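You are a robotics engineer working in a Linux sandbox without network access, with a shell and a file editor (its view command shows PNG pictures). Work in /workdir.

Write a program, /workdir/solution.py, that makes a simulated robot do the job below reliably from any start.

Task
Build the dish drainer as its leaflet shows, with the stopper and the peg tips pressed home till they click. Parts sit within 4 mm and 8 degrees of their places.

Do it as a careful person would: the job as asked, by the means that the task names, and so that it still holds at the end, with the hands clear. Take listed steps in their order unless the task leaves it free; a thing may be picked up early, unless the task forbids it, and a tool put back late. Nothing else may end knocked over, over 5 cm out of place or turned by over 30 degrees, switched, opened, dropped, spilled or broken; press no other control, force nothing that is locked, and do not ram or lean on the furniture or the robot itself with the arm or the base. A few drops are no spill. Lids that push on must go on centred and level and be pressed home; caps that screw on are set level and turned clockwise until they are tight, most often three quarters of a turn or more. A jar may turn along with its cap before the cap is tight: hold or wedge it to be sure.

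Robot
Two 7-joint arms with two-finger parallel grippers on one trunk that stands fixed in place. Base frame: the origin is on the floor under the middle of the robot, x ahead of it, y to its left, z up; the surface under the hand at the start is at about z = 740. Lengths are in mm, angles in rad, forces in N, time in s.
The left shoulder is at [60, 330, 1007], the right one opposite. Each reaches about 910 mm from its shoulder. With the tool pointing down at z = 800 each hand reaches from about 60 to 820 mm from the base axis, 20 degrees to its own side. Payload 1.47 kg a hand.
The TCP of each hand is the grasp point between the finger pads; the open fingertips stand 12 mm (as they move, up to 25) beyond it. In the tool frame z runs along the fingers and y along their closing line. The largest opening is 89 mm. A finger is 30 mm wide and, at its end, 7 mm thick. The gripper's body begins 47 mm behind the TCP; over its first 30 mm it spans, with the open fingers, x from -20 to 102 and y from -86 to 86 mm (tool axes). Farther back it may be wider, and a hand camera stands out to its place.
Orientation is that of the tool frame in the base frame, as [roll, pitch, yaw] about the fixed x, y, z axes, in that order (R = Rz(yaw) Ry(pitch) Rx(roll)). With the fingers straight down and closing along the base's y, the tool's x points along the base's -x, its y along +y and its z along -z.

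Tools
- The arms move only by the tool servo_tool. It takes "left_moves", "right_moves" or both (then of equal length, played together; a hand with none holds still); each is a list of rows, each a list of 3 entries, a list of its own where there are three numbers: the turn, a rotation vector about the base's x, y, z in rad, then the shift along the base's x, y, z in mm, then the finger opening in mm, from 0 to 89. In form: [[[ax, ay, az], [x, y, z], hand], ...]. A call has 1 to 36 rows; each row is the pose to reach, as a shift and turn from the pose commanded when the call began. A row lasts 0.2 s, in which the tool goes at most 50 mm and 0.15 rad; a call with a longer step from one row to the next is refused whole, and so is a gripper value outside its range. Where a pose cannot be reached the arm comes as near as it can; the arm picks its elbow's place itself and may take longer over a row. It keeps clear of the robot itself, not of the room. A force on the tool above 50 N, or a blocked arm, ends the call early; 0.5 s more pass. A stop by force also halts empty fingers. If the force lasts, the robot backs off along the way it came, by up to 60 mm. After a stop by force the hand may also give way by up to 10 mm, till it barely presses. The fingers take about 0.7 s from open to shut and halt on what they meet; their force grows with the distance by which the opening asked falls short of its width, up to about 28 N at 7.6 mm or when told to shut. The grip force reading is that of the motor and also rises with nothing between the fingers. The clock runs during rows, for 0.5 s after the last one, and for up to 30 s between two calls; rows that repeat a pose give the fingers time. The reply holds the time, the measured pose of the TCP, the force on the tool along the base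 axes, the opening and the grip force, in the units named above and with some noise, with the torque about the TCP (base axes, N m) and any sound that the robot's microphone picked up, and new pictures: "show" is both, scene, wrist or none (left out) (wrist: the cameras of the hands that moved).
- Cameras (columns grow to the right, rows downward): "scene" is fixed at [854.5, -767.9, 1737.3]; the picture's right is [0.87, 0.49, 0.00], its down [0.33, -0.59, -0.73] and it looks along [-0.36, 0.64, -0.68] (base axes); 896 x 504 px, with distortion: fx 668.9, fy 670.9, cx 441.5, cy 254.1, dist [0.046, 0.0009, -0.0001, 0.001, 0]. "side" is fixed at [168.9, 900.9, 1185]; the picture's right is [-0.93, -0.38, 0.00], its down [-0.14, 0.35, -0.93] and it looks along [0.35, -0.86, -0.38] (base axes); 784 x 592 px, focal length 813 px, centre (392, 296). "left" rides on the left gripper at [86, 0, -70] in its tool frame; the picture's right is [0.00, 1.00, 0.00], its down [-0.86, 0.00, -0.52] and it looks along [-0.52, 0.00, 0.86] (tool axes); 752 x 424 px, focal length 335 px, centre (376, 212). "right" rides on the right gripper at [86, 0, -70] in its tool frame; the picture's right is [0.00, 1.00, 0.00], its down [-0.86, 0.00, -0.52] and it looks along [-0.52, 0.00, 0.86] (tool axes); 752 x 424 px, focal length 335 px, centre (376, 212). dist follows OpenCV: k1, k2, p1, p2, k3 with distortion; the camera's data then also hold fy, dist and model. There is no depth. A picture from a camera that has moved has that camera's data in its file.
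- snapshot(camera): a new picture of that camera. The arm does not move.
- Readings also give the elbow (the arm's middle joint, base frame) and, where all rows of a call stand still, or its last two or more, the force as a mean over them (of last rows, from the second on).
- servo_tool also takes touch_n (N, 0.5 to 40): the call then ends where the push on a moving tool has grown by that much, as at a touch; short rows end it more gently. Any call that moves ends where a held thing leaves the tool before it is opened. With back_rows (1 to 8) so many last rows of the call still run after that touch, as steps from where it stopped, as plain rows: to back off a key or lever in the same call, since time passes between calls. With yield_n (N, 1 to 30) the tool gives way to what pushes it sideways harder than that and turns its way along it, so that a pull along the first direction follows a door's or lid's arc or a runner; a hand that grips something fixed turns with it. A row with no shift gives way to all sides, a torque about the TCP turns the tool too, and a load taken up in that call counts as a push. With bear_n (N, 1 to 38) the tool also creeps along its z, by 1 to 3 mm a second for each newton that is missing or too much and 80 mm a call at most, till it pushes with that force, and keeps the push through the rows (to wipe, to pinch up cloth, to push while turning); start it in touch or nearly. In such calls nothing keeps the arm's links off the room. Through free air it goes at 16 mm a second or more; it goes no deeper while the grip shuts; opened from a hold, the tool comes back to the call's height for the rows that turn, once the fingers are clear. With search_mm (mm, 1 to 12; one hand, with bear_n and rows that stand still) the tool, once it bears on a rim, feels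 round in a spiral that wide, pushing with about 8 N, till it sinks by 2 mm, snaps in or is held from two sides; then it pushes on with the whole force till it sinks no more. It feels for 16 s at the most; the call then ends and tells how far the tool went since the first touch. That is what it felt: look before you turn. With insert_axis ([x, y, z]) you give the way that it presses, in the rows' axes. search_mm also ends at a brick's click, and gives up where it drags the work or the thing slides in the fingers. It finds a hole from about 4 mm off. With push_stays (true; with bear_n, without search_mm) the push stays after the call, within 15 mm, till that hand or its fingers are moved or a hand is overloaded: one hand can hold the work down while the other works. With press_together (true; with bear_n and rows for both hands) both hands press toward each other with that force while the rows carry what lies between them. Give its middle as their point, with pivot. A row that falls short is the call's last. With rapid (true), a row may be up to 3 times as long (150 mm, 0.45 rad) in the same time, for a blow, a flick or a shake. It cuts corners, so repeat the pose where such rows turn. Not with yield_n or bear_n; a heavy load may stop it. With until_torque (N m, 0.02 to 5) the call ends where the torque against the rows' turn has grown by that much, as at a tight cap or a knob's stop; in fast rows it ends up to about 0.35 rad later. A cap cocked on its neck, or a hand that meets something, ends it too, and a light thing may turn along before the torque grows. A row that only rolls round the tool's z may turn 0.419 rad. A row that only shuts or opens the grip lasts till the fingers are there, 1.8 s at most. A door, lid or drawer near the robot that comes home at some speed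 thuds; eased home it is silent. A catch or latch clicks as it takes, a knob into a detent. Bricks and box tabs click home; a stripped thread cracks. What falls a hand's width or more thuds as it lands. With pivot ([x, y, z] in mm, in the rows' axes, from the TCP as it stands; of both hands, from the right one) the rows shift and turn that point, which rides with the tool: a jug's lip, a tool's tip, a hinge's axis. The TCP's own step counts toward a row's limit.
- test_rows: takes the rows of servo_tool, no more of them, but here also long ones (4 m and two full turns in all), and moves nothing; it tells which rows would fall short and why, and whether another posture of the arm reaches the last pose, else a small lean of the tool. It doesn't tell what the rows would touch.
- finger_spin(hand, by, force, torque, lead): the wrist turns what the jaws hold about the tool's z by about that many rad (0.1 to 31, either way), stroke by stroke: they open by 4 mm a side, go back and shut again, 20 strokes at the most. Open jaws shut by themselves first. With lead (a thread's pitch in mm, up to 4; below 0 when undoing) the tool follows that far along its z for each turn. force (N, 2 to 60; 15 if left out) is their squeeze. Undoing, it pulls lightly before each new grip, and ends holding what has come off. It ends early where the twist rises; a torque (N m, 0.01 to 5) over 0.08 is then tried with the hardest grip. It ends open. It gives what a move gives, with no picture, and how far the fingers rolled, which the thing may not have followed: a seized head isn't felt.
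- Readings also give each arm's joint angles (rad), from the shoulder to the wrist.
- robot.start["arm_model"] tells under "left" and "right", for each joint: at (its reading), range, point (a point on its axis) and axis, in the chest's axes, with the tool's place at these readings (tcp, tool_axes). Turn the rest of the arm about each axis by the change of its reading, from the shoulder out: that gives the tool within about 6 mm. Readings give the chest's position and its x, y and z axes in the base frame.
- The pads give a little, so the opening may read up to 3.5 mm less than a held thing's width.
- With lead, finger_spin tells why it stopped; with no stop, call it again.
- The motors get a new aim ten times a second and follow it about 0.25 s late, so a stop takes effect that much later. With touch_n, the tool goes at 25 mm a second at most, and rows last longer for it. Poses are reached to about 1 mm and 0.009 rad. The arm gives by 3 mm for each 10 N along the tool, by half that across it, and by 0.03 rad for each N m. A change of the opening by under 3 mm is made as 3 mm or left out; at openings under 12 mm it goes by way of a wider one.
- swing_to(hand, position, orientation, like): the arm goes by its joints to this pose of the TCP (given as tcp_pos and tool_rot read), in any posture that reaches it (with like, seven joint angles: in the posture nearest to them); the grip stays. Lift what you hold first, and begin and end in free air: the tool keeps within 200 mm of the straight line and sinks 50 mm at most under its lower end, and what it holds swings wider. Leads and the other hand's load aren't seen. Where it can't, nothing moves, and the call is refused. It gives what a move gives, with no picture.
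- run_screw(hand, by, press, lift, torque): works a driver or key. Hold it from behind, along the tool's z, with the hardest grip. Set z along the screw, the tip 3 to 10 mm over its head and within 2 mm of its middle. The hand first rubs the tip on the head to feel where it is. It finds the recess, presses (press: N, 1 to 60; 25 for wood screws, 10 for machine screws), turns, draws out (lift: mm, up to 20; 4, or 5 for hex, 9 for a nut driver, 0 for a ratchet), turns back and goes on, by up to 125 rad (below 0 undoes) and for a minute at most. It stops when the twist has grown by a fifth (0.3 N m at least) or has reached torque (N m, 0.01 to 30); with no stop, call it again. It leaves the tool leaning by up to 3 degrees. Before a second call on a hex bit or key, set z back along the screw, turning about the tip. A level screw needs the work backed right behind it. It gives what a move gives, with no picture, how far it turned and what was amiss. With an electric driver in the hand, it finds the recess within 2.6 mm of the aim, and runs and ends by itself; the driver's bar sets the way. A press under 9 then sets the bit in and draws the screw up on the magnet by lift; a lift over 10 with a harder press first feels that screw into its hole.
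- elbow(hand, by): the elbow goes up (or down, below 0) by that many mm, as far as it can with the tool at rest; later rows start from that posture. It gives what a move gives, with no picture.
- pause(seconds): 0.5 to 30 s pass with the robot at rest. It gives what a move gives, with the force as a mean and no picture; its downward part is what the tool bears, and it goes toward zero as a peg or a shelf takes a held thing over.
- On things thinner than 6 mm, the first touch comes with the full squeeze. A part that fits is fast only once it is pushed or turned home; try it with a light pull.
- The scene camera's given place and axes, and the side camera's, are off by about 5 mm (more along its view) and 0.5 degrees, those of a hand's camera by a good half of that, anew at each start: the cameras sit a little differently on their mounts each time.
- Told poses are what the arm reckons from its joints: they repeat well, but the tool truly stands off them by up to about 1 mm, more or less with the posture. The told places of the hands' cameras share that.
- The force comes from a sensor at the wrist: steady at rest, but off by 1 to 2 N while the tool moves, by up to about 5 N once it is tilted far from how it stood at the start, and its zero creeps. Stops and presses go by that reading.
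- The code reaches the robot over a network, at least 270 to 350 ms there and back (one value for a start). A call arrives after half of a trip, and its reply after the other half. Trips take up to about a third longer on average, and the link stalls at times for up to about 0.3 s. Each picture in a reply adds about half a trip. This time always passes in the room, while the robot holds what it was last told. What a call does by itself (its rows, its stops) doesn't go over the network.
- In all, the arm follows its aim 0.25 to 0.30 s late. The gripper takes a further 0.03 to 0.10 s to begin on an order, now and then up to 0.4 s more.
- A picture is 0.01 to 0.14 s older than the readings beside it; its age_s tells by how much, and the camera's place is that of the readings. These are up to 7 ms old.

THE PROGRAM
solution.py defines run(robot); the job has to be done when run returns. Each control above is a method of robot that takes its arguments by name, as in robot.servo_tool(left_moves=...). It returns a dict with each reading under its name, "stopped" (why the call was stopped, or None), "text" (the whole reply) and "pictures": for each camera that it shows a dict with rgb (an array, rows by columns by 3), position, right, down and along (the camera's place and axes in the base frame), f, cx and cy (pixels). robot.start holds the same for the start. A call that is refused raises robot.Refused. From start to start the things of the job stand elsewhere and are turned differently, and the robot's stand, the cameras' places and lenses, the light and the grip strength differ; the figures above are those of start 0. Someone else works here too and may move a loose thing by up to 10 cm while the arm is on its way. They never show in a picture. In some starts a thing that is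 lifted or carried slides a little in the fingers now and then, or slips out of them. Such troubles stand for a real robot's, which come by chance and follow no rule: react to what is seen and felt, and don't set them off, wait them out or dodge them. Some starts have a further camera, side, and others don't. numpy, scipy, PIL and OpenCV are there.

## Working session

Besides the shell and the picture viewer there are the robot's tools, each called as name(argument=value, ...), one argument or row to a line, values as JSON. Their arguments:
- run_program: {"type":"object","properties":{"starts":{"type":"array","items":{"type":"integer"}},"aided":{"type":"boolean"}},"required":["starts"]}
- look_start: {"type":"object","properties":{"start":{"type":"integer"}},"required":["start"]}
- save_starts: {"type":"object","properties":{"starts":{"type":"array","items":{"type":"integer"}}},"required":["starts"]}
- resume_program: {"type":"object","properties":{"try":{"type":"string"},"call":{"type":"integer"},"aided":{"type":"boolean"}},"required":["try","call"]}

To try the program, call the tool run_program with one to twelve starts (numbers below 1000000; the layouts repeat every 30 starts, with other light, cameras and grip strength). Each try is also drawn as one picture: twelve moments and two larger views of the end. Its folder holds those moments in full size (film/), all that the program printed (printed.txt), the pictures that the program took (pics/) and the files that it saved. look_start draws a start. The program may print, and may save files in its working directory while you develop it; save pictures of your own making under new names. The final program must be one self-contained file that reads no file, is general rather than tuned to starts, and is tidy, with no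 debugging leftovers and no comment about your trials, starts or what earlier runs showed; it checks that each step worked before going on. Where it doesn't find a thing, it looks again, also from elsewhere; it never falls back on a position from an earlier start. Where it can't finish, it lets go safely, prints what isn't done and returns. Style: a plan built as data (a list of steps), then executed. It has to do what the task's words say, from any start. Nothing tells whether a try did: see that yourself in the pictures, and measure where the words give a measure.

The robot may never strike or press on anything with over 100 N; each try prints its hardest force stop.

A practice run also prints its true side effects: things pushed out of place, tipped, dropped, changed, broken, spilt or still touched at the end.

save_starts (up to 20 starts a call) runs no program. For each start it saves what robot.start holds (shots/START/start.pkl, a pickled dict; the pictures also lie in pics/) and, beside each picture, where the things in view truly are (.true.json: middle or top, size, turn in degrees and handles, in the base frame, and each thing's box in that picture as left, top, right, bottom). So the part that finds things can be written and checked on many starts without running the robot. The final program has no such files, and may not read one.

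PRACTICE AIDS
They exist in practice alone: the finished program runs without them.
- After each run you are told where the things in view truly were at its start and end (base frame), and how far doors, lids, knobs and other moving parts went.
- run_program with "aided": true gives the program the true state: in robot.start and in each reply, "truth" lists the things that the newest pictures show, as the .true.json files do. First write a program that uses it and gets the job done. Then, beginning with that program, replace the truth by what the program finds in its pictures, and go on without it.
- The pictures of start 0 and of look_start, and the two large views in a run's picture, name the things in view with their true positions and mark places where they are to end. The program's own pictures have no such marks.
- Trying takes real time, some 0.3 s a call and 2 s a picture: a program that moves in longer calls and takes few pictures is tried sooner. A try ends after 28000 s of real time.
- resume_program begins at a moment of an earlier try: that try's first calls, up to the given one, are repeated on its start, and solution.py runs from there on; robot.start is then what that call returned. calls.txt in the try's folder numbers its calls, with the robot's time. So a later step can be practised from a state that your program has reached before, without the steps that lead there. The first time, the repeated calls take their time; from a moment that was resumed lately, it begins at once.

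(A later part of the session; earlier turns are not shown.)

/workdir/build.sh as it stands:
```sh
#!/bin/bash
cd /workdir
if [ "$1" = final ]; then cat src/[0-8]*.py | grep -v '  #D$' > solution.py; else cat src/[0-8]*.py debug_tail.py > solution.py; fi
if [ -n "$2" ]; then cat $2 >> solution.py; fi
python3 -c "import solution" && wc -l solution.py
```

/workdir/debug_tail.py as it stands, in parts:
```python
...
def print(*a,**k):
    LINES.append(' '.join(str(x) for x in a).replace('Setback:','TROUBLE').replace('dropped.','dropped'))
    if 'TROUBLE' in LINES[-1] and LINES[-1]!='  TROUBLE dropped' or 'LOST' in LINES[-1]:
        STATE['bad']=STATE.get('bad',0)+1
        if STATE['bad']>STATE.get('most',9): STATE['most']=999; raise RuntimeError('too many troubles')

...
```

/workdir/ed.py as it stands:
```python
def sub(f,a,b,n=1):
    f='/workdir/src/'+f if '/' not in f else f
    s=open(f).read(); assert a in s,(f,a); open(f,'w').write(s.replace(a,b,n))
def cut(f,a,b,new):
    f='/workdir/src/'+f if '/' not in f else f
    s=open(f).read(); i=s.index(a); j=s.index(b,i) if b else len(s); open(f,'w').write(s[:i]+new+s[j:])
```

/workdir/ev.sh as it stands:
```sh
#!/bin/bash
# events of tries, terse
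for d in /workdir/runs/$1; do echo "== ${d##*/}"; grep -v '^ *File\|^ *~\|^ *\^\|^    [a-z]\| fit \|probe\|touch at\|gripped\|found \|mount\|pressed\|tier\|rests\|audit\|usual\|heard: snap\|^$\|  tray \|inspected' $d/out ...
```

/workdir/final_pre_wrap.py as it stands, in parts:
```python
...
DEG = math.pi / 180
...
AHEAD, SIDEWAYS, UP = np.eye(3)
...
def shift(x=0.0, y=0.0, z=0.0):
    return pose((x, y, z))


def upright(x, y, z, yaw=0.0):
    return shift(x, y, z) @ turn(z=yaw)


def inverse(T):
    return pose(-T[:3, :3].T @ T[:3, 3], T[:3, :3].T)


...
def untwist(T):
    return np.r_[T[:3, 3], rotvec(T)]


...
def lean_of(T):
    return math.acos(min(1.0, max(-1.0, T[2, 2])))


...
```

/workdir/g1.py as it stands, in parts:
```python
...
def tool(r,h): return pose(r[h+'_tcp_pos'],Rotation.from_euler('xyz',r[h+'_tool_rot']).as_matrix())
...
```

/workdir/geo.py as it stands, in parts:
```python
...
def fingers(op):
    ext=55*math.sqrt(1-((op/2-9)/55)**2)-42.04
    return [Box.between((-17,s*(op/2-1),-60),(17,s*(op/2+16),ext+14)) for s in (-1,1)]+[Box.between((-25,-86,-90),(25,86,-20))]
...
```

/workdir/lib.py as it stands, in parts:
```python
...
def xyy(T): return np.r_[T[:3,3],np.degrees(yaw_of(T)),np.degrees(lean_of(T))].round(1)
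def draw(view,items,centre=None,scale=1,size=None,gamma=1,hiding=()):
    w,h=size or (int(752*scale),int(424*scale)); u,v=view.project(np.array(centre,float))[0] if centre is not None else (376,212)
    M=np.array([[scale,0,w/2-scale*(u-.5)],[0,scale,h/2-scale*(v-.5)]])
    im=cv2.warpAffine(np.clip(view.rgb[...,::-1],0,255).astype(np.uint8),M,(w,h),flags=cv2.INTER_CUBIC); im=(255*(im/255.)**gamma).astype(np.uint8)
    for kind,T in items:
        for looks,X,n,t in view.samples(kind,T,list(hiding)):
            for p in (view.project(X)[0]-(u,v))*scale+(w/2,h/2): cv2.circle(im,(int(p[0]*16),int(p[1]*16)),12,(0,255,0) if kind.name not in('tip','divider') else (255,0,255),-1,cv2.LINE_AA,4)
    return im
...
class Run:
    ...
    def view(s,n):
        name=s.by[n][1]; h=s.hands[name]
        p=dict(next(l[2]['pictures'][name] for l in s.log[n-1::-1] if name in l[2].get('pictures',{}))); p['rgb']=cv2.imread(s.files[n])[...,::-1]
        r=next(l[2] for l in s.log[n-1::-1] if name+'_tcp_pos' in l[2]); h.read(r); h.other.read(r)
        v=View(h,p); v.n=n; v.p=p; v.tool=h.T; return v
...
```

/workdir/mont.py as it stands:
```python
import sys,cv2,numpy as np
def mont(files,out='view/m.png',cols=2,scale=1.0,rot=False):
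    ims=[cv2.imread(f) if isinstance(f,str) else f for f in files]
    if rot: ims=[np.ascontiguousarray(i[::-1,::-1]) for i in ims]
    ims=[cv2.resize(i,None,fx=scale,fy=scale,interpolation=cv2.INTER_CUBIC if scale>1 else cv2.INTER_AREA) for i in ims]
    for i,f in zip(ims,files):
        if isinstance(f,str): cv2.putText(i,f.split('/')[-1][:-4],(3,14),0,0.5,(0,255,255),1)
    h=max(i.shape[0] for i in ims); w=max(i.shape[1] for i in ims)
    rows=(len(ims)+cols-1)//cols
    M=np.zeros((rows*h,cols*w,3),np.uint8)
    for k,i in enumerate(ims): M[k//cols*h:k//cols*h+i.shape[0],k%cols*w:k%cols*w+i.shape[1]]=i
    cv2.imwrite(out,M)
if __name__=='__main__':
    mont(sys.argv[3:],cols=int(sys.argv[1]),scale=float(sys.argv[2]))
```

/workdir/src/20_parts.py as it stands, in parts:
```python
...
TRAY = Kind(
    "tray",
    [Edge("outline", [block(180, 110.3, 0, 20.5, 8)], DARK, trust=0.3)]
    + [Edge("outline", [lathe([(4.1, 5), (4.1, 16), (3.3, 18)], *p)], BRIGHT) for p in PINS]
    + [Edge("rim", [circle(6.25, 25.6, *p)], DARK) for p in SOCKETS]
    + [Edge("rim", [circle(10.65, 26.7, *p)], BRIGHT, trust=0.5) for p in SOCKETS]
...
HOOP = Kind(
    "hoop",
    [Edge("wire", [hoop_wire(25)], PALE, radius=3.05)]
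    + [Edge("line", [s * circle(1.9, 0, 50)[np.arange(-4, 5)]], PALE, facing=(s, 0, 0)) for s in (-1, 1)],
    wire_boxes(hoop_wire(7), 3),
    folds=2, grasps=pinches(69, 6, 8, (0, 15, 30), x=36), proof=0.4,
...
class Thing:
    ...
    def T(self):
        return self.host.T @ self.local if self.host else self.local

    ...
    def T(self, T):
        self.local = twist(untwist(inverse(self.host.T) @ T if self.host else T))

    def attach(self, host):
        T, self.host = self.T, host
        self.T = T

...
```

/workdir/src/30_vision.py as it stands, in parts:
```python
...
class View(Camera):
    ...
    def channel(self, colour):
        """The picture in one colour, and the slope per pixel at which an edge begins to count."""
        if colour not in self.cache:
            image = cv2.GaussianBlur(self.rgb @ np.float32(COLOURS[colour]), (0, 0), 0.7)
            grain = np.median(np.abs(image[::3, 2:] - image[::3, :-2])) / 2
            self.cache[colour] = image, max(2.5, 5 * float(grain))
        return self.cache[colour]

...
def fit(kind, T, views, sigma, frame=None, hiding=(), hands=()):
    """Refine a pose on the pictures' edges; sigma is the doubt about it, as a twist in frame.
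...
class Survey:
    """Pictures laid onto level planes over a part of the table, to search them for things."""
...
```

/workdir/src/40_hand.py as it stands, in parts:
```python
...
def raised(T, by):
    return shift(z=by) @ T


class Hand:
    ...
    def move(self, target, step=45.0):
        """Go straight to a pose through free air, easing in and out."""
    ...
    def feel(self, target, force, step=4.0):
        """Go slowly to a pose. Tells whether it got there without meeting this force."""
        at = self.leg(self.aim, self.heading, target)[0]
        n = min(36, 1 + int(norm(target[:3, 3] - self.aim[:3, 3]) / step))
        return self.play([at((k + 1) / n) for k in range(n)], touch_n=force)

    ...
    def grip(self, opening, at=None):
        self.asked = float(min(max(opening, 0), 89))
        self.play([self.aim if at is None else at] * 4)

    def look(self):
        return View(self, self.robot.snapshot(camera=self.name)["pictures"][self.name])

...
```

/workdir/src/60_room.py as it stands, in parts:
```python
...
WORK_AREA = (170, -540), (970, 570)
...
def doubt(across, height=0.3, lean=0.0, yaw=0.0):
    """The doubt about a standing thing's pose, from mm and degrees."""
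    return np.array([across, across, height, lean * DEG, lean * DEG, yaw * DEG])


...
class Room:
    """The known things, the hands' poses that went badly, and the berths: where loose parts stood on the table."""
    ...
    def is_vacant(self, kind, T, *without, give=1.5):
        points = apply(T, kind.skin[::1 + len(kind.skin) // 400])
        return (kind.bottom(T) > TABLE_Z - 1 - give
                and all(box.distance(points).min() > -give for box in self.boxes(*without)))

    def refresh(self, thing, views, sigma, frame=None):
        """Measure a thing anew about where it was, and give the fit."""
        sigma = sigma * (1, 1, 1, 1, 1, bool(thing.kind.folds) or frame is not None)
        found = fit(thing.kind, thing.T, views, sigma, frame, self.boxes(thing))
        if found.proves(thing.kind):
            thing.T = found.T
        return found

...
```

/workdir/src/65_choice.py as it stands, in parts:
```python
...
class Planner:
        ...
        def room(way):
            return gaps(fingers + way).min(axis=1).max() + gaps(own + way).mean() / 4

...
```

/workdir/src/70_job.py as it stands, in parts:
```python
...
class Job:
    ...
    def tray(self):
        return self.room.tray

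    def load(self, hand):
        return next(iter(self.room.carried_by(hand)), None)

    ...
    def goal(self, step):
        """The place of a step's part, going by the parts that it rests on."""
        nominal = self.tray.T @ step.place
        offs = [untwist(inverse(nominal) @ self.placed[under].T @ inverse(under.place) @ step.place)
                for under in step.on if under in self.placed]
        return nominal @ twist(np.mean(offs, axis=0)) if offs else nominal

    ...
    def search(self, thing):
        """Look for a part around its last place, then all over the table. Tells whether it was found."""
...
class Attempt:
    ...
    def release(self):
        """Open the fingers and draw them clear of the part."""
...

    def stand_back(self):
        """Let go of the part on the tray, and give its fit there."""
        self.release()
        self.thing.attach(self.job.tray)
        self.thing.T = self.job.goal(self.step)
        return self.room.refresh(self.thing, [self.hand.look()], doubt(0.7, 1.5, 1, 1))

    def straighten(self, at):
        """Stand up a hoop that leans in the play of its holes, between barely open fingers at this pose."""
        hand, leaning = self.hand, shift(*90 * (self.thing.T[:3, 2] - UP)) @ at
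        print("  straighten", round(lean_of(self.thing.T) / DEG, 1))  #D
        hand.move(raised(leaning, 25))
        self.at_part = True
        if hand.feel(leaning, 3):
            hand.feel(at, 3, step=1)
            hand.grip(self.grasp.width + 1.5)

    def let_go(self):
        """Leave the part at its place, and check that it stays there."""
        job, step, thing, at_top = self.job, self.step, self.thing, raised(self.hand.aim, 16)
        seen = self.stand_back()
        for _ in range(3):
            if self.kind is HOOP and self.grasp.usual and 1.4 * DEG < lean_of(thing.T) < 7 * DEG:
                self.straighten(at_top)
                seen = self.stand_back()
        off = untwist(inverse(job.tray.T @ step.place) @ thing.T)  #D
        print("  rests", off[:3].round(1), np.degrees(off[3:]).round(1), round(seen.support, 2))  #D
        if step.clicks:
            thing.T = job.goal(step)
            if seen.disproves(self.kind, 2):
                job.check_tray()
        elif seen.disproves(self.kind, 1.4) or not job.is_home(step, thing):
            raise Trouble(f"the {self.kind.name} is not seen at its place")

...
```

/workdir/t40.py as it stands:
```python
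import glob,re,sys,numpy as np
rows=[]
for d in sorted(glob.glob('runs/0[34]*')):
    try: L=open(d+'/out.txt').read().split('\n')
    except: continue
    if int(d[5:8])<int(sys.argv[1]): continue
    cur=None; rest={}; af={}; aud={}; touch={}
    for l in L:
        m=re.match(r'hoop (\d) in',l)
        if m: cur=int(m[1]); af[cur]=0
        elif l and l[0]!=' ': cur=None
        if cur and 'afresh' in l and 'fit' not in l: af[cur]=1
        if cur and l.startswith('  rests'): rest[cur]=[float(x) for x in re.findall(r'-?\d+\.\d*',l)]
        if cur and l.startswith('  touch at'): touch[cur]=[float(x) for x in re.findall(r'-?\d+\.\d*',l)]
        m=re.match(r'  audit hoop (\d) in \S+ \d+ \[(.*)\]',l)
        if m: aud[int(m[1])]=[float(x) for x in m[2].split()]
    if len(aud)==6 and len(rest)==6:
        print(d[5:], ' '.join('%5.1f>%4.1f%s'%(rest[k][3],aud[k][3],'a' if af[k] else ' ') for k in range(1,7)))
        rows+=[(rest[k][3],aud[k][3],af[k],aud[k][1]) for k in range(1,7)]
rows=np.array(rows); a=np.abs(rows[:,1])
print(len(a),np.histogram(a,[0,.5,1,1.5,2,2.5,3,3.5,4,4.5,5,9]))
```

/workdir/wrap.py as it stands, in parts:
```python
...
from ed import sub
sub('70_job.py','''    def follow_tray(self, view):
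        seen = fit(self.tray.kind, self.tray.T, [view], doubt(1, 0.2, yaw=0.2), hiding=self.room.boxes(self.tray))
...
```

```bash
cd /workdir; cat > t42.py <<'EOF'
import pickle,sys,numpy as np
np.set_printoptions(suppress=True,precision=2,linewidth=200)
d=pickle.load(open(f'runs/{sys.argv[1]}/log.pkl','rb'))['log']
for n in range(int(sys.argv[2]),int(sys.argv[3])+1):
    name,k,r=d[n-1]
    if name=='servo_tool':
        m=k['left_moves']; print(n,len(m),np.array(m[-1][1]),m[-1][2],r['left_tcp_pos'],np.degrees(np.array(r['left_tool_rot'])).round(2),r['left_opening'],r['left_ft_force'],r['left_finger_force'],r['t'],(r['stopped'] or '')[:20])
    else: print(n,name)
EOF
python3 t42.py 048_start72 279 305; grep -n -B1 -A1 straighten runs/048_start76/out.txt | cut -c1-110
```

```text
279 2 [ 0.04  0.24 -0.3 ] 0.0 [639.0, 88.2, 861.4] [-179.91    0.97   -0.29] 6.1 [0.0, -0.1, -0.4] 26.9 524.2 
280 8 [-0.05  0.   -7.65] 0.0 [638.4, 88.1, 853.6] [179.91   0.97  -0.23] 6.1 [-0.2, -1.0, -0.6] 26.8 526.6 
281 9 [  0.     0.   -26.84] 0.0 [639.2, 87.6, 839.5] [180.02   0.97  -0.29] 6.1 [-0.2, -0.3, 0.6] 27.0 529.1 stopped in row 8 (le
282 4 [0. 0. 0.] 14.0 [638.8, 88.0, 839.1] [180.02   0.97  -0.29] 13.9 [0.1, -0.2, -0.2] 0.0 530.9 
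283 3 [ 0.    0.   42.23] 14.0 [638.6, 88.5, 881.3] [180.02   0.97  -0.29] 13.9 [0.0, -0.3, -0.4] 0.1 532.3 
284 snapshot
285 2 [ 0.77 -3.76 -1.16] 14.0 [640.0, 84.4, 880.2] [180.02   0.97  -0.29] 13.9 [0.0, 0.0, -0.3] 0.0 534.0 
286 7 [ -0.05  -0.07 -24.95] 14.0 [640.0, 84.3, 854.4] [-179.91    1.09   -0.29] 13.9 [0.0, -0.2, -0.3] 0.0 536.2 
287 4 [-0.64  3.49  0.28] 14.0 [639.0, 87.7, 855.0] [180.02   0.97  -0.29] 13.9 [0.2, -0.1, -0.5] 0.0 537.8 
288 4 [0. 0. 0.] 7.5 [638.9, 87.6, 855.1] [180.02   0.97  -0.29] 8.2 [0.2, -0.2, -0.5] 0.2 539.6 
289 4 [0. 0. 0.] 14.0 [638.9, 87.6, 855.1] [180.02   0.97  -0.29] 13.9 [0.2, -0.2, -0.4] 0.1 541.4 
290 3 [ 0.    0.   42.23] 14.0 [638.6, 87.9, 897.8] [180.02   0.97  -0.29] 13.9 [0.2, -0.2, -0.3] 0.0 542.8 
291 snapshot
292 2 [  0.99  -3.83 -17.17] 14.0 [640.0, 83.9, 881.0] [180.02   0.97  -0.29] 13.9 [0.0, -0.3, -0.4] 0.1 544.5 
293 7 [ -0.01  -0.02 -25.12] 14.0 [640.4, 84.3, 855.3] [-179.91    0.97   -0.29] 13.9 [0.0, 0.0, -0.2] 0.1 546.7 
294 4 [-0.86  3.69  0.11] 14.0 [639.2, 87.2, 855.1] [180.02   0.97  -0.29] 13.9 [-0.1, -0.2, -0.3] 0.1 548.3 
295 4 [0. 0. 0.] 7.5 [639.2, 87.1, 855.2] [180.02   0.97  -0.29] 8.2 [0.0, -0.3, -0.4] 0.0 550.1 
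296 4 [0. 0. 0.] 14.0 [639.2, 87.0, 855.2] [180.02   0.97  -0.29] 13.9 [0.0, -0.1, -0.3] 0.0 551.9 
297 3 [ 0.    0.   42.23] 14.0 [639.0, 87.2, 897.4] [180.02   0.97  -0.29] 13.9 [0.1, -0.2, -0.2] 0.1 553.3 
298 snapshot
299 2 [  0.77  -4.21 -17.16] 14.0 [639.8, 83.4, 880.4] [-179.91    0.97   -0.29] 13.9 [-0.1, -0.3, -0.4] 0.0 555.0 
300 7 [  0.03  -0.07 -25.  ] 14.0 [640.1, 83.7, 855.4] [-179.91    1.15   -0.29] 13.9 [0.0, 0.0, 0.1] 0.1 557.2 
301 5 [-0.78  4.39  0.11] 14.0 [639.1, 88.0, 855.5] [-180.02    0.97   -0.29] 13.9 [0.1, -0.2, -0.4] 0.1 559.0 
302 4 [0. 0. 0.] 7.5 [639.1, 88.1, 855.7] [179.74   0.69  -0.29] 8.2 [0.1, 0.0, -0.5] 0.0 560.8 
303 4 [0. 0. 0.] 14.0 [639.1, 88.1, 855.7] [179.74   0.69  -0.29] 13.9 [0.1, 0.1, -0.4] 0.1 562.6 
304 3 [ 0.    0.   42.23] 14.0 [639.1, 87.2, 898.0] [179.62   0.69  -0.29] 13.9 [0.1, 0.2, -0.4] 0.0 564.0 
305 snapshot
101-    #185 fit hoop      [501.6 255.  744.4  -0.2   3. ] d=[-0.1  0.5 -0.2] [ 3.  -0.1 -0.4] sup 0.87 e 0.54
102:  straighten 3.0
103-    #192 fit hoop      [501.7 255.2 744.9  -0.2   0.4] d=[0.  0.7 0.3] [ 0.2  0.1 -0.4] sup 0.84 e 0.91 n 
--
284-    #254 fit hoop      [501.8 196.3 745.2   0.3   2.3] d=[-0.  -0.3  0.2] [ 2.2 -0.   0.2] sup 0.88 e 0.53
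285:  straighten 2.3
286-    #261 fit hoop      [501.8 196.4 745.2   0.4   1.7] d=[-0.  -0.2  0.3] [-1.7 -0.1  0.2] sup 0.89 e 0.73
287:  straighten 1.7
288-    #268 fit hoop      [501.8 196.3 745.2   0.3   1.7] d=[-0.  -0.4  0.2] [-1.7 -0.   0.2] sup 0.89 e 0.81
289:  straighten 1.7
290-    #275 fit hoop      [501.8 196.2 745.5   0.4   2.4] d=[-0.  -0.5  0.5] [ 2.3 -0.1  0.2] sup 0.90 e 0.53
--
471-    #336 fit hoop      [502.3 138.4 745.5   0.2   1.7] d=[-0.  -0.1  0.2] [ 1.6 -0.1  0.1] sup 0.86 e 0.61
472:  straighten 1.7
473-    #343 fit hoop      [502.4 138.6 745.6   0.    0.8] d=[0.  0.1 0.2] [ 0.3  0.1 -0.1] sup 0.85 e 0.76 n 
--
494-    #365 fit hoop      [502.2 109.6 744.8  -0.4   1.8] d=[ 0.   0.5 -0.3] [ 1.6  0.1 -0.5] sup 0.89 e 0.57
495:  straighten 1.8
496-    #372 fit hoop      [502.1 109.8 745.4  -0.6   0.8] d=[-0.   0.7  0.2] [ 0.2 -0.  -0.7] sup 0.89 e 0.80
```

```bash
cd /workdir; cat > e.py <<'EOF'
from ed import *
cut('70_job.py','    def stand_back(self):','        off = untwist(inverse(job.tray.T @ step.place)','''    def stand_back(self):
        """Let go of the part on the tray, and give its fit there. A hoop comes to rest between barely open fingers."""
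        if self.kind is HOOP:
            self.hand.grip(self.grasp.width + 2)
            self.job.robot.pause(seconds=1.5)
        self.release()
        self.thing.attach(self.job.tray)
        self.thing.T = self.job.goal(self.step)
        return self.room.refresh(self.thing, [self.hand.look()], doubt(0.7, 1.5, 1, 1))

    def straighten(self, at):
        """Take hold of a hoop that leans in the play of its holes, and bring it upright at this pose of the tool."""
        hand, leaning = self.hand, shift(*90 * (self.thing.T[:3, 2] - UP)) @ at
        print("  straighten", round(lean_of(self.thing.T) / DEG, 1))  #D
        hand.move(raised(leaning, 30))
        self.at_part = True
        if hand.feel(leaning, 3) and hand.feel(at, 3, step=1):
            hand.grip(0)

    def let_go(self):
        """Leave the part at its place, and check that it stays there."""
        job, step, thing, at_top = self.job, self.step, self.thing, raised(self.hand.aim, 12)
        seen = self.stand_back()
        for _ in range(3):
            if self.kind is HOOP and self.grasp.usual and 1.4 * DEG < lean_of(thing.T) < 7 * DEG:
                self.straighten(at_top)
                seen = self.stand_back()
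''')
EOF
python3 e.py; ./build.sh; awk 'length>120 && $0 !~ /#D$/ {print FILENAME":"FNR": "$0}' src/*.py
```

```text
2367 solution.py
```

run_program(
  starts=[78,79,80,81,82,83],
)

```text
start 78: the program ran to its end; ended at 1183 s after 613 calls; force stops 0; side effects: none; picture: runs/049_start78/film.png
truly, at the start (base frame, mm): bamboo rail middle [415.0, 198.0, 750.0], turned -102.0 degrees; bamboo rail middle [444.0, -105.0, 750.0], turned -100.0 degrees; plate hoop middle [541.0, 320.0, 794.0], turned -9.0 degrees; plate hoop middle [577.0, 314.0, 794.0], turned -9.0 degrees; plate hoop middle [612.0, 308.0, 794.0], turned -9.0 degrees; plate hoop middle [648.0, 302.0, 794.0], turned -9.0 degrees; plate hoop middle [683.0, 296.0, 794.0], turned -9.0 degrees; plate hoop middle [719.0, 290.0, 794.0], turned -9.0 degrees; glass peg middle [602.0, -325.0, 801.0], turned 90.0 degrees; glass peg middle [557.0, -325.0, 801.0], turned 90.0 degrees; glass peg middle [512.0, -325.0, 801.0], turned 90.0 degrees; cream cutlery holder middle [606.0, -224.0, 790.0], turned -107.0 degrees; divider middle [646.0, -325.0, 800.0], turned -90.0 degrees; divider middle [691.0, -325.0, 800.0], turned -90.0 degrees; peg tip middle [513.0, -253.0, 750.0], turned -2.0 degrees; peg tip middle [495.0, -426.0, 750.0], turned -102.0 degrees
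truly, at the end (base frame, mm): bamboo rail middle [652.0, 83.0, 755.0], turned -90.0 degrees; bamboo rail middle [552.0, 83.0, 755.0], turned -90.0 degrees; plate hoop middle [602.0, 155.0, 795.0], turned -90.0 degrees; plate hoop middle [603.0, 126.0, 795.0], turned -90.0 degrees; plate hoop middle [602.0, 98.0, 795.0], turned -90.0 degrees; plate hoop middle [602.0, 69.0, 795.0], turned -90.0 degrees; plate hoop middle [602.0, 40.0, 795.0], turned -90.0 degrees; plate hoop middle [602.0, 11.0, 795.0], turned -91.0 degrees; glass peg middle [530.0, -60.0, 802.0], turned 119.0 degrees; glass peg middle [602.0, -60.0, 802.0], turned 152.0 degrees; glass peg middle [674.0, -59.0, 802.0], turned 148.0 degrees; cream cutlery holder middle [645.0, -125.0, 795.0], turned -90.0 degrees; divider middle [663.0, -126.0, 805.0], turned -90.0 degrees; divider middle [627.0, -125.0, 805.0], turned -90.0 degrees; peg tip middle [602.0, -60.0, 858.0], turned 0.0 degrees; peg tip middle [674.0, -59.0, 858.0], turned -89.0 degrees
 cpu 131.0 calls 613 undone [] 0 troubles

start 79: the program ran to its end; ended at 1161 s after 587 calls; force stops 0; side effects: none; picture: runs/049_start79/film.png
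truly, at the start (base frame, mm): bamboo rail middle [326.0, 375.0, 750.0], turned 100.0 degrees; bamboo rail middle [322.0, 61.0, 750.0], turned -91.0 degrees; plate hoop middle [419.0, 399.0, 794.0], turned 3.0 degrees; plate hoop middle [455.0, 401.0, 794.0], turned 3.0 degrees; plate hoop middle [491.0, 403.0, 794.0], turned 3.0 degrees; plate hoop middle [526.0, 406.0, 794.0], turned 3.0 degrees; plate hoop middle [562.0, 408.0, 794.0], turned 3.0 degrees; plate hoop middle [598.0, 410.0, 794.0], turned 3.0 degrees; glass peg middle [378.0, -228.0, 801.0], turned 89.0 degrees; glass peg middle [333.0, -227.0, 801.0], turned 89.0 degrees; glass peg middle [288.0, -226.0, 801.0], turned 89.0 degrees; cream cutlery holder middle [519.0, -130.0, 790.0], turned -95.0 degrees; divider middle [422.0, -228.0, 800.0], turned -91.0 degrees; divider middle [467.0, -229.0, 800.0], turned -91.0 degrees; peg tip middle [282.0, 110.0, 750.0], turned -111.0 degrees; peg tip middle [277.0, 164.0, 750.0], turned 61.0 degrees
truly, at the end (base frame, mm): bamboo rail middle [452.0, 183.0, 755.0], turned 90.0 degrees; bamboo rail middle [552.0, 182.0, 755.0], turned -90.0 degrees; plate hoop middle [502.0, 255.0, 795.0], turned -90.0 degrees; plate hoop middle [502.0, 227.0, 795.0], turned -90.0 degrees; plate hoop middle [502.0, 197.0, 795.0], turned -91.0 degrees; plate hoop middle [502.0, 168.0, 795.0], turned -90.0 degrees; plate hoop middle [502.0, 140.0, 795.0], turned -91.0 degrees; plate hoop middle [502.0, 110.0, 795.0], turned -91.0 degrees; glass peg middle [430.0, 40.0, 802.0], turned 124.0 degrees; glass peg middle [502.0, 40.0, 802.0], turned 133.0 degrees; glass peg middle [574.0, 40.0, 802.0], turned 59.0 degrees; cream cutlery holder middle [544.0, -26.0, 795.0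], turned -89.0 degrees; divider middle [563.0, -25.0, 805.0], turned -89.0 degrees; divider middle [526.0, -26.0, 805.0], turned -89.0 degrees; peg tip middle [502.0, 40.0, 858.0], turned -174.0 degrees; peg tip middle [574.0, 40.0, 858.0], turned 0.0 degrees
 cpu 105.8 calls 587 undone [] 0 troubles

start 80: the program ran to its end; ended at 1081 s after 563 calls; force stops 0; side effects: none; picture: runs/049_start80/film.png
truly, at the start (base frame, mm): bamboo rail middle [426.0, 233.0, 750.0], turned 111.0 degrees; bamboo rail middle [437.0, -18.0, 750.0], turned 94.0 degrees; plate hoop middle [555.0, 331.0, 794.0], turned 6.0 degrees; plate hoop middle [591.0, 335.0, 794.0], turned 6.0 degrees; plate hoop middle [626.0, 338.0, 794.0], turned 6.0 degrees; plate hoop middle [662.0, 342.0, 794.0], turned 6.0 degrees; plate hoop middle [698.0, 346.0, 794.0], turned 6.0 degrees; plate hoop middle [734.0, 349.0, 794.0], turned 6.0 degrees; glass peg middle [566.0, -280.0, 801.0], turned 94.0 degrees; glass peg middle [521.0, -283.0, 801.0], turned 94.0 degrees; glass peg middle [476.0, -286.0, 801.0], turned 94.0 degrees; cream cutlery holder middle [536.0, -187.0, 790.0], turned 89.0 degrees; divider middle [609.0, -277.0, 800.0], turned -86.0 degrees; divider middle [654.0, -274.0, 800.0], turned -86.0 degrees; peg tip middle [397.0, -348.0, 750.0], turned -43.0 degrees; peg tip middle [442.0, -363.0, 750.0], turned -49.0 degrees
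truly, at the end (base frame, mm): bamboo rail middle [653.0, 133.0, 755.0], turned 90.0 degrees; bamboo rail middle [553.0, 133.0, 755.0], turned 90.0 degrees; plate hoop middle [603.0, 205.0, 795.0], turned 90.0 degrees; plate hoop middle [603.0, 176.0, 795.0], turned 90.0 degrees; plate hoop middle [603.0, 148.0, 795.0], turned 90.0 degrees; plate hoop middle [602.0, 119.0, 795.0], turned 90.0 degrees; plate hoop middle [603.0, 89.0, 795.0], turned 90.0 degrees; plate hoop middle [602.0, 61.0, 795.0], turned -90.0 degrees; glass peg middle [530.0, -10.0, 802.0], turned 123.0 degrees; glass peg middle [602.0, -10.0, 802.0], turned 153.0 degrees; glass peg middle [674.0, -10.0, 802.0], turned 164.0 degrees; cream cutlery holder middle [645.0, -75.0, 795.0], turned 90.0 degrees; divider middle [663.0, -75.0, 805.0], turned -90.0 degrees; divider middle [628.0, -76.0, 805.0], turned -90.0 degrees; peg tip middle [674.0, -10.0, 858.0], turned 61.0 degrees; peg tip middle [602.0, -10.0, 858.0], turned -31.0 degrees
 cpu 106.8 calls 563 undone [] 0 troubles

start 81: the program ran to its end; ended at 1210 s after 620 calls; force stops 0; side effects: none; picture: runs/049_start81/film.png
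truly, at the start (base frame, mm): bamboo rail middle [333.0, 276.0, 750.0], turned 72.0 degrees; bamboo rail middle [337.0, -166.0, 750.0], turned -93.0 degrees; plate hoop middle [449.0, 279.0, 794.0], turned 6.0 degrees; plate hoop middle [485.0, 283.0, 794.0], turned 6.0 degrees; plate hoop middle [521.0, 286.0, 794.0], turned 6.0 degrees; plate hoop middle [556.0, 290.0, 794.0], turned 6.0 degrees; plate hoop middle [592.0, 294.0, 794.0], turned 6.0 degrees; plate hoop middle [628.0, 298.0, 794.0], turned 6.0 degrees; glass peg middle [492.0, -329.0, 801.0], turned 84.0 degrees; glass peg middle [447.0, -324.0, 801.0], turned 84.0 degrees; glass peg middle [402.0, -320.0, 801.0], turned 84.0 degrees; cream cutlery holder middle [547.0, -230.0, 790.0], turned -90.0 degrees; divider middle [536.0, -333.0, 800.0], turned -96.0 degrees; divider middle [580.0, -337.0, 800.0], turned -96.0 degrees; peg tip middle [442.0, -206.0, 750.0], turned 100.0 degrees; peg tip middle [288.0, -160.0, 750.0], turned -46.0 degrees
truly, at the end (base frame, mm): bamboo rail middle [552.0, 82.0, 755.0], turned 90.0 degrees; bamboo rail middle [453.0, 82.0, 755.0], turned -90.0 degrees; plate hoop middle [503.0, 155.0, 795.0], turned 90.0 degrees; plate hoop middle [503.0, 125.0, 795.0], turned 90.0 degrees; plate hoop middle [502.0, 97.0, 795.0], turned 90.0 degrees; plate hoop middle [502.0, 67.0, 795.0], turned 90.0 degrees; plate hoop middle [502.0, 38.0, 795.0], turned 90.0 degrees; plate hoop middle [503.0, 9.0, 795.0], turned 90.0 degrees; glass peg middle [431.0, -60.0, 802.0], turned 119.0 degrees; glass peg middle [502.0, -60.0, 802.0], turned 147.0 degrees; glass peg middle [574.0, -60.0, 802.0], turned 149.0 degrees; cream cutlery holder middle [544.0, -126.0, 795.0],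 turned -90.0 degrees; divider middle [563.0, -126.0, 805.0], turned -90.0 degrees; divider middle [527.0, -126.0, 805.0], turned -90.0 degrees; peg tip middle [502.0, -60.0, 858.0], turned 96.0 degrees; peg tip middle [574.0, -60.0, 858.0], turned 14.0 degrees
 cpu 121.9 calls 620 undone [] 0 troubles

start 82: the program ran to its end; ended at 1189 s after 583 calls; force stops 0; side effects: none; picture: runs/049_start82/film.png
truly, at the start (base frame, mm): bamboo rail middle [389.0, 219.0, 750.0], turned -94.0 degrees; bamboo rail middle [453.0, 14.0, 750.0], turned -94.0 degrees; plate hoop middle [463.0, 381.0, 794.0], turned -2.0 degrees; plate hoop middle [499.0, 380.0, 794.0], turned -2.0 degrees; plate hoop middle [535.0, 379.0, 794.0], turned -2.0 degrees; plate hoop middle [571.0, 377.0, 794.0], turned -2.0 degrees; plate hoop middle [607.0, 376.0, 794.0], turned -2.0 degrees; plate hoop middle [643.0, 375.0, 794.0], turned -2.0 degrees; glass peg middle [602.0, -225.0, 801.0], turned 90.0 degrees; glass peg middle [557.0, -225.0, 801.0], turned 90.0 degrees; glass peg middle [512.0, -225.0, 801.0], turned 90.0 degrees; cream cutlery holder middle [587.0, -141.0, 790.0], turned -93.0 degrees; divider middle [646.0, -225.0, 800.0], turned -90.0 degrees; divider middle [691.0, -225.0, 800.0], turned -90.0 degrees; peg tip middle [398.0, -117.0, 750.0], turned -130.0 degrees; peg tip middle [586.0, -286.0, 750.0], turned -84.0 degrees
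truly, at the end (base frame, mm): bamboo rail middle [652.0, 183.0, 755.0], turned -90.0 degrees; bamboo rail middle [552.0, 183.0, 755.0], turned -90.0 degrees; plate hoop middle [601.0, 255.0, 795.0], turned -90.0 degrees; plate hoop middle [601.0, 226.0, 795.0], turned -90.0 degrees; plate hoop middle [602.0, 197.0, 795.0], turned -90.0 degrees; plate hoop middle [602.0, 169.0, 795.0], turned -90.0 degrees; plate hoop middle [602.0, 139.0, 795.0], turned -90.0 degrees; plate hoop middle [602.0, 111.0, 795.0], turned -90.0 degrees; glass peg middle [530.0, 40.0, 802.0], turned 117.0 degrees; glass peg middle [602.0, 40.0, 802.0], turned 141.0 degrees; glass peg middle [674.0, 41.0, 802.0], turned 152.0 degrees; cream cutlery holder middle [645.0, -26.0, 795.0], turned -90.0 degrees; divider middle [663.0, -26.0, 805.0], turned -90.0 degrees; divider middle [628.0, -26.0, 805.0], turned -90.0 degrees; peg tip middle [602.0, 40.0, 858.0], turned -152.0 degrees; peg tip middle [530.0, 40.0, 858.0], turned -178.0 degrees
 cpu 120.7 calls 583 undone [] 0 troubles

start 83: the program ran to its end; ended at 187 s after 97 calls; force stops 0; side effects: none; picture: runs/049_start83/film.png
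truly, at the start (base frame, mm): bamboo rail middle [468.0, 388.0, 750.0], turned -80.0 degrees; bamboo rail middle [500.0, 71.0, 750.0], turned -94.0 degrees; plate hoop middle [534.0, 447.0, 794.0], turned 2.0 degrees; plate hoop middle [570.0, 448.0, 794.0], turned 2.0 degrees; plate hoop middle [606.0, 449.0, 794.0], turned 2.0 degrees; plate hoop middle [642.0, 451.0, 794.0], turned 2.0 degrees; plate hoop middle [678.0, 452.0, 794.0], turned 2.0 degrees; plate hoop middle [714.0, 454.0, 794.0], turned 2.0 degrees; glass peg middle [692.0, -197.0, 801.0], turned 84.0 degrees; glass peg middle [647.0, -193.0, 801.0], turned 84.0 degrees; glass peg middle [603.0, -188.0, 801.0], turned 84.0 degrees; cream cutlery holder middle [724.0, -100.0, 790.0], turned -86.0 degrees; divider middle [736.0, -201.0, 800.0], turned -96.0 degrees; divider middle [781.0, -206.0, 800.0], turned -96.0 degrees; peg tip middle [494.0, -239.0, 750.0], turned 118.0 degrees; peg tip middle [580.0, -50.0, 750.0], turned 101.0 degrees
truly, at the end (base frame, mm): bamboo rail middle [468.0, 388.0, 750.0], turned -80.0 degrees; bamboo rail middle [500.0, 71.0, 750.0], turned -94.0 degrees; plate hoop middle [534.0, 447.0, 794.0], turned 2.0 degrees; plate hoop middle [570.0, 448.0, 794.0], turned 2.0 degrees; plate hoop middle [606.0, 449.0, 794.0], turned 2.0 degrees; plate hoop middle [642.0, 451.0, 794.0], turned 2.0 degrees; plate hoop middle [678.0, 452.0, 794.0], turned 2.0 degrees; plate hoop middle [714.0, 454.0, 794.0], turned 2.0 degrees; glass peg middle [692.0, -197.0, 801.0], turned 84.0 degrees; glass peg middle [647.0, -193.0, 801.0], turned 84.0 degrees; glass peg middle [603.0, -188.0, 801.0], turned 84.0 degrees; cream cutlery holder middle [724.0, -100.0, 790.0], turned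 -86.0 degrees; divider middle [736.0, -201.0, 800.0], turned -96.0 degrees; divider middle [781.0, -206.0, 800.0], turned -96.0 degrees; peg tip middle [494.0, -239.0, 750.0], turned 118.0 degrees; peg tip middle [580.0, -50.0, 750.0], turned 101.0 degrees
 cpu 12.2 calls 97 undone ['stopper i', 'rail 1 on', 'rail 2 on', 'hoop 1 in'] 0 troubles
```

```bash
cd /workdir; cut -c1-260 runs/049_start83/out.txt | head -40; python3 t40.py 49; ./ev.sh '049_start[78][89012]' 110 1000; ls runs/049_start83/pics | tr '\n' ' '
```

```text
  mount [0. 0. 0. 0. 0. 0. 0. 0. 0. 0. 0. 0. 0.]
  mount [0. 0. 0. 0. 0. 0. 0. 0. 0. 0. 0. 0. 0.]
Stopped: the tray is nowhere to be seen.
Not done: stopper in the drain; rail 1 on its pins; rail 2 on its pins; hoop 1 in the rails; hoop 2 in the rails; hoop 3 in the rails; hoop 4 in the rails; hoop 5 in the rails; hoop 6 in the rails; cutlery holder in its seat; divider 1 in the holder; divider 2
cpu 12.2 calls 97
049_start78   0.2> 0.2    0.4> 0.1    0.3>-0.0    0.2>-0.1    0.4> 0.1    0.2>-0.0 
049_start79   0.4> 0.4   -0.2> 0.0   -0.4>-0.2   -0.3> 0.1   -0.2> 0.1    0.5> 0.4 
049_start80  -0.0> 0.0    0.4> 0.0    0.1>-0.2   -0.0>-0.1   -0.2>-0.2    0.1> 0.0 
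049_start81   0.6> 0.8    0.5> 0.7    0.6> 0.5    0.7> 0.6    0.5> 0.3    0.7> 0.3 
049_start82   0.6> 0.3    0.1>-0.1    0.4>-0.0   -0.3>-0.3   -0.2> 0.0   -0.3>-0.3 
30 (array([26,  4,  0,  0,  0,  0,  0,  0,  0,  0,  0]), array([0. , 0.5, 1. , 1.5, 2. , 2.5, 3. , 3.5, 4. , 4.5, 5. , 9. ]))
== 049_start78
stopper| af|ra1|ra2|ho1|ho2|ho3|ho4|ho5|ho6|cutlery holder| af|di1|di2| af|pe1|pe2|pe3| af|ti1|ti2|ti3|The dish drainer is built.|cpu 131.0 calls 613|

== 049_start79
stopper|ra1|ra2|ho1|ho2|ho3|ho4|ho5|ho6|cutlery holder| af|di1|di2|pe1|pe2|pe3|ti1|ti2|ti3|The dish drainer is built.|cpu 105.8 calls 587|

== 049_start80
stopper|ra1|ra2|ho1|ho2|ho3|ho4|ho5|ho6| straighten 3.2|cutlery holder| af|di1|di2|pe1|pe2|pe3|ti1|ti2|ti3|The dish drainer is built.|cpu 106.8 calls 563|

== 049_start81
stopper|ra1|ra2|ho1|ho2|ho3| straighten 2.6|ho4|ho5|ho6|cutlery holder| af|di1| af|di2|pe1|pe2|pe3|ti1|ti2|ti3|The dish drainer is built.|cpu 121.9 calls 620|

== 049_start82
stopper|ra1|ra2|ho1|ho2|ho3|ho4|ho5|ho6|cutlery holder| af|di1| af|di2|pe1|pe2|pe3|ti1|ti2|ti3| af|The dish drainer is built.|cpu 120.7 calls 583|

000_left.json 000_left.png 000_right.json 000_right.png 000_scene.json 000_scene.png 000_side.json 000_side.png 012_left.json 012_left.png 015_left.json 015_left.png 019_left.json 019_left.png 022_left.json 022_left.png 029_right.json 029_right.png 032_right.json 032_right.png 036_right.json 036_right.png 039_right.json 039_right.png 046_left.json 046_left.png 049_left.json 049_left.png 053_left.json 053_left.png 060_left.json 060_left.png 066_right.json 066_right.png 070_right.json 070_right.png 074_right.json 074_right.png 080_right.json 080_right.png 086_left.json 086_left.png 090_left.json 090_left.png 093_left.json 093_left.png 099_left.json 099_left.png 105_right.json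 105_right.png 109_right.json 109_right.png 112_right.json 112_right.png 118_right.json 118_right.png 
```

View /workdir/runs/049_start83/film.png

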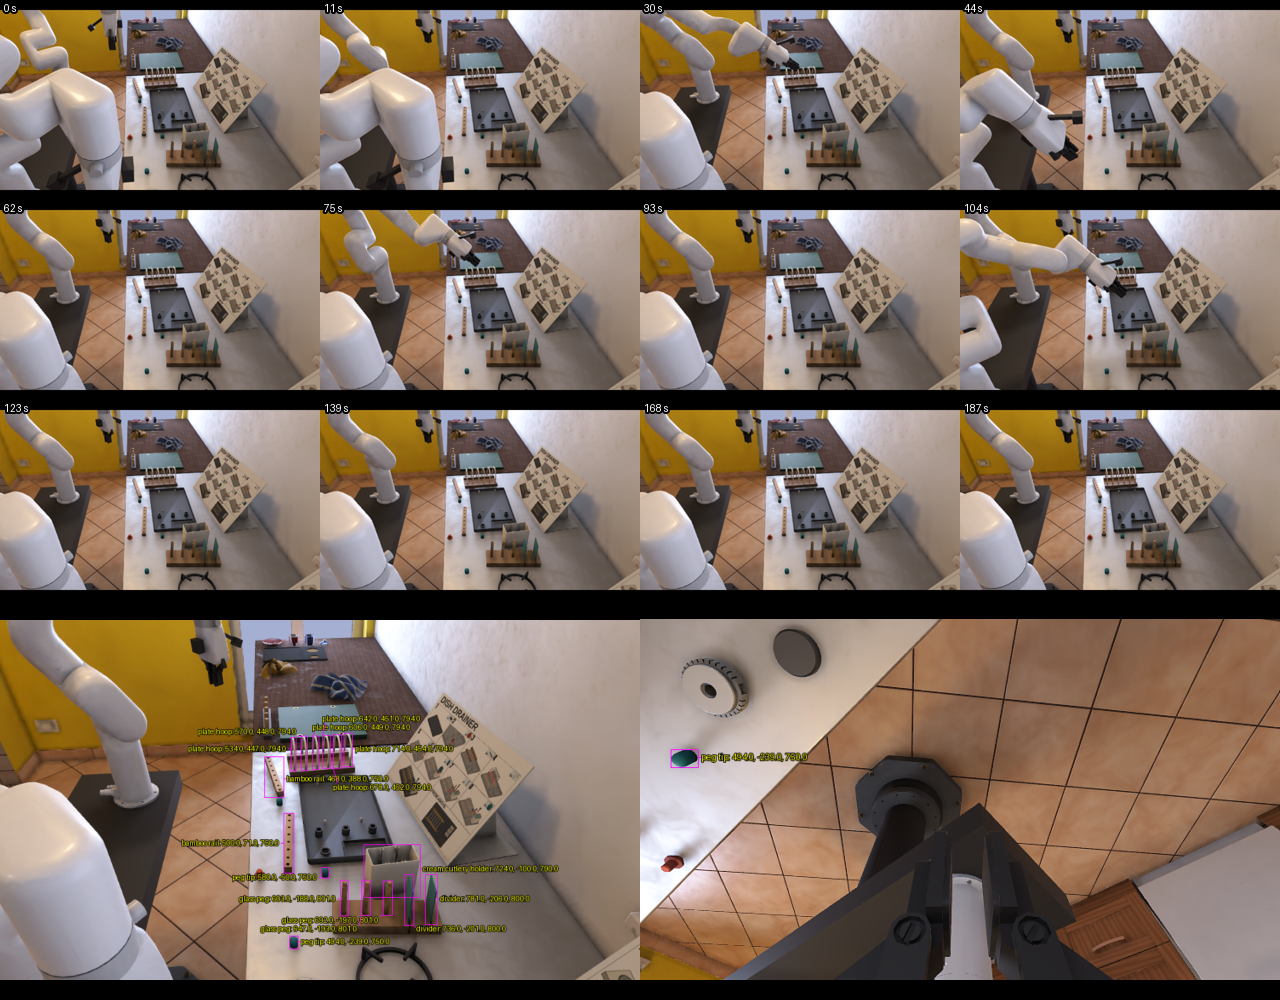

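```bash
cd /workdir; cat t28.py | head -40; ls t*.py *.py | sort -u | tr '\n' ' '; grep -l 'Survey' t*.py | tr '\n' ' '
```

```text
from lib import *
# t28 run:n,n : draw the logged fits at these calls
ims=[]
for a in sys.argv[1:]:
    d,ns=a.split(':'); R=Run(d)
    for n in map(int,ns.split(',')):
        fs=[f for f in R.fits if f[0]==n and len(f[9])==1]
        f=fs[-1]; v=R.view(f[9][0][0]); v.hand.mount=f[9][0][4]
        im=draw(v,[(KINDS[g[1]],g[3]) for g in fs if g[1]!='tray'][-3:],hiding=[Box(a,b) for a,b in f[8]],scale=0.8); cv2.putText(im,'%s %d'%(R.d[-2:],n),(3,14),0,0.5,(0,255,255),1); ims.append(im)
mont(ims,cols=2)
ba.py cal1.py cal2.py cal3.py calls.py chk.py debug_tail.py debug_tail_041.py dev.py e.py ed.py exp1.py exp10.py exp2.py exp3.py exp4.py exp5.py exp6.py exp7.py exp8.py exp9.py final_pre_wrap.py final_v1.py g1.py geo.py jl.py l1.py lib.py lib_041.py mont.py solution.py st.py t1.py t10.py t11.py t12.py t13.py t14.py t15.py t16.py t17.py t18.py t19.py t2.py t20.py t21.py t22.py t23.py t24.py t25.py t26.py t27.py t28.py t29.py t3.py t30.py t31.py t32.py t33.py t34.py t35.py t36.py t37.py t38.py t39.py t4.py t40.py t41.py t42.py t5.py t6.py t7.py t8.py t9.py tune.py v1.py wrap.py t1.py t10.py t18.py t19.py t2.py t5.py 
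```

```bash
cd /workdir; cat lib.py; cat t19.py | head -30
```

```text
import glob,time,pickle,sys
for f in sorted(glob.glob('/workdir/src/[0-8]*.py')): exec(compile(open(f).read(),f,'exec'))
from mont import mont
np.set_printoptions(suppress=True,precision=2,linewidth=170)
def xyy(T): return np.r_[T[:3,3],np.degrees(yaw_of(T)),np.degrees(lean_of(T))].round(1)
def draw(view,items,centre=None,scale=1,size=None,gamma=1,hiding=()):
    w,h=size or (int(752*scale),int(424*scale)); u,v=view.project(np.array(centre,float))[0] if centre is not None else (376,212)
    M=np.array([[scale,0,w/2-scale*(u-.5)],[0,scale,h/2-scale*(v-.5)]])
    im=cv2.warpAffine(np.clip(view.rgb[...,::-1],0,255).astype(np.uint8),M,(w,h),flags=cv2.INTER_CUBIC); im=(255*(im/255.)**gamma).astype(np.uint8)
    for kind,T in items:
        for looks,X,n,t in view.samples(kind,T,list(hiding)):
            for p in (view.project(X)[0]-(u,v))*scale+(w/2,h/2): cv2.circle(im,(int(p[0]*16),int(p[1]*16)),12,(0,255,0) if kind.name not in('tip','divider') else (255,0,255),-1,cv2.LINE_AA,4)
    return im
class Rb: pass
def hands_of(R):
    rb=Rb(); rb.start=dict(R.start); rb.start['pictures']={n:dict(right=(1,0,0),down=(0,1,0),along=(0,0,1),position=(0,0,0)) for n in('left','right')}
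    L,Rr=Hand(rb,'left',1),Hand(rb,'right',-1); L.other,Rr.other=Rr,L
    for k,h in enumerate((L,Rr)):
        if R.mounts: h.mount=R.mounts[k]
        if getattr(R,'errors',None): h.errors=R.errors[k]
    return L,Rr
class Run:
    def __init__(s,d):
        if not d.startswith('runs'): d=sorted(glob.glob('/workdir/runs/'+d))[-1]
        s.d=d; s.__dict__.update(pickle.load(open(d+'/log.pkl','rb')))
        s.hands=dict(zip(('left','right'),hands_of(s)))
        s.by={v[0]:v for v in s.views}
        files=sorted((f for f in glob.glob(d+'/pics/*.png') if '/000_' not in f and ('left' in f or 'right' in f)),key=lambda f:int(f.split('/')[-1].split('_')[0]))[-len(s.views):]; s.files={v[0]:f for v,f in zip(s.views,files)}
    def view(s,n):
        name=s.by[n][1]; h=s.hands[name]
        p=dict(next(l[2]['pictures'][name] for l in s.log[n-1::-1] if name in l[2].get('pictures',{}))); p['rgb']=cv2.imread(s.files[n])[...,::-1]
        r=next(l[2] for l in s.log[n-1::-1] if name+'_tcp_pos' in l[2]); h.read(r); h.other.read(r)
        v=View(h,p); v.n=n; v.p=p; v.tool=h.T; return v
    def survey_views(s): return [s.view(v[0]) for v in s.views[:16]]
KINDS={k.name:k for k in (TRAY,STOPPER,RAIL,HOOP,HOLDER,DIVIDER,PEG,TIP,HOOP_RACK,PEG_BLOCK,LEAFLET)}
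from t13 import *
import os
W=hoop_wire(17,6)
ims=[]
for a in sys.argv[1:]:
    d,idx=a.split(':'); R=Run(d)
    for i in (idx.split(',') if idx else [i for i,n in enumerate(R.notes) if n[0]=='hoop']):
        name,T,ns,known=R.notes[int(i)]; k=KINDS[name]
        room=Room(); room.things=[Thing(KINDS[n],t) for n,t in known]; th=Thing(k,T)
        views=[R.view(n).ignoring(room.things) for n in ns]; t=time.time()
        v=views[0]; ray=v.T[:3,2]; m=v.T[:3,3]+ray*(740-v.T[2,3])/ray[2]
        ps=Survey(views,m[:2]-330,m[:2]+330).wires(W,room.boxes()); t1=time.time()-t
        f=room.settle(th,views,ps,4)
        print(d,i,ns[0],m[:2].round(),len(ps),[tuple(xyy(p@k.middle)[:3].round().astype(int).tolist()) for p in ps[:3]],'->',xyy(f.T@k.middle),round(f.support,2),f.count,'%.1f %.1f s'%(t1,time.time()-t),flush=True)
        if 'v' in os.environ.get('V',''):
            for p in ps[:3]:
                g=fit(k,p,views,4*np.r_[1,1,1,.02,.02,.02],p@k.middle,room.boxes()); print('      ',xyy(g.T@k.middle),round(g.support,2),g.count,room.is_vacant(k,g.T,give=5),room.is_vacant(k,g.T,give=3.5))
```

```bash
cd /workdir; cat > t43.py <<'EOF'
from lib import *
R=Run(sys.argv[1]); V=[R.view(v[0]) for v in R.views[:24]]
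for views in (V[:8],V[:16],V):
    s=Survey(views,*WORK_AREA); room=Room()
    for sc,T in islice(s.search(TRAY,yaws=np.arange(-125,-55,1.0)*DEG),4):
        f=fit(TRAY,T,views,doubt(3,yaw=2)); print(len(views),round(sc,2),xyy(T),xyy(f.T),round(f.support,2),f.count,room.is_vacant(TRAY,f.T))
T=upright(652,165,740,-math.pi/2)
for v in V[:8]:
    f=fit(TRAY,T,[v],doubt(3,yaw=2)); print(v.hand.name,xyy(f.T),round(f.support,2),f.count,v.channel('light')[1])
mont([draw(v,[(TRAY,T)],scale=0.8) for v in V[:8]],cols=2)
EOF
python3 t43.py 049_start83
```

```text
8 0.28 [652.5 165.  740.  -90.    0. ] [651.3 163.7 737.5 -90.    0. ] 0.71 2374 False
16 0.28 [650. 165. 740. -90.   0.] [651.1 163.6 737.2 -90.1   0. ] 0.73 4468 False
24 0.27 [650. 165. 740. -90.   0.] [651.4 163.6 737.1 -90.1   0. ] 0.71 6790 False
left [649.6 165.7 739.9 -90.4   0. ] 0.73 263 3.568754196166992
left [649.6 164.4 739.9 -90.6   0. ] 0.71 230 3.6347198486328125
left [652.  164.2 739.8 -90.3   0. ] 0.7 402 3.9443492889404297
left [651.1 165.8 739.7 -89.9   0. ] 0.79 479 3.596963882446289
right [648.4 161.8 739.9 -89.8   0. ] 0.63 118 4.23558235168457
right [651.  160.8 739.9 -90.5   0. ] 0.72 186 4.043483734130859
right [650.3 161.9 739.8 -89.9   0. ] 0.75 431 4.665355682373047
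right [650.4 160.5 739.9 -89.9   0. ] 0.62 277 4.799289703369141
```

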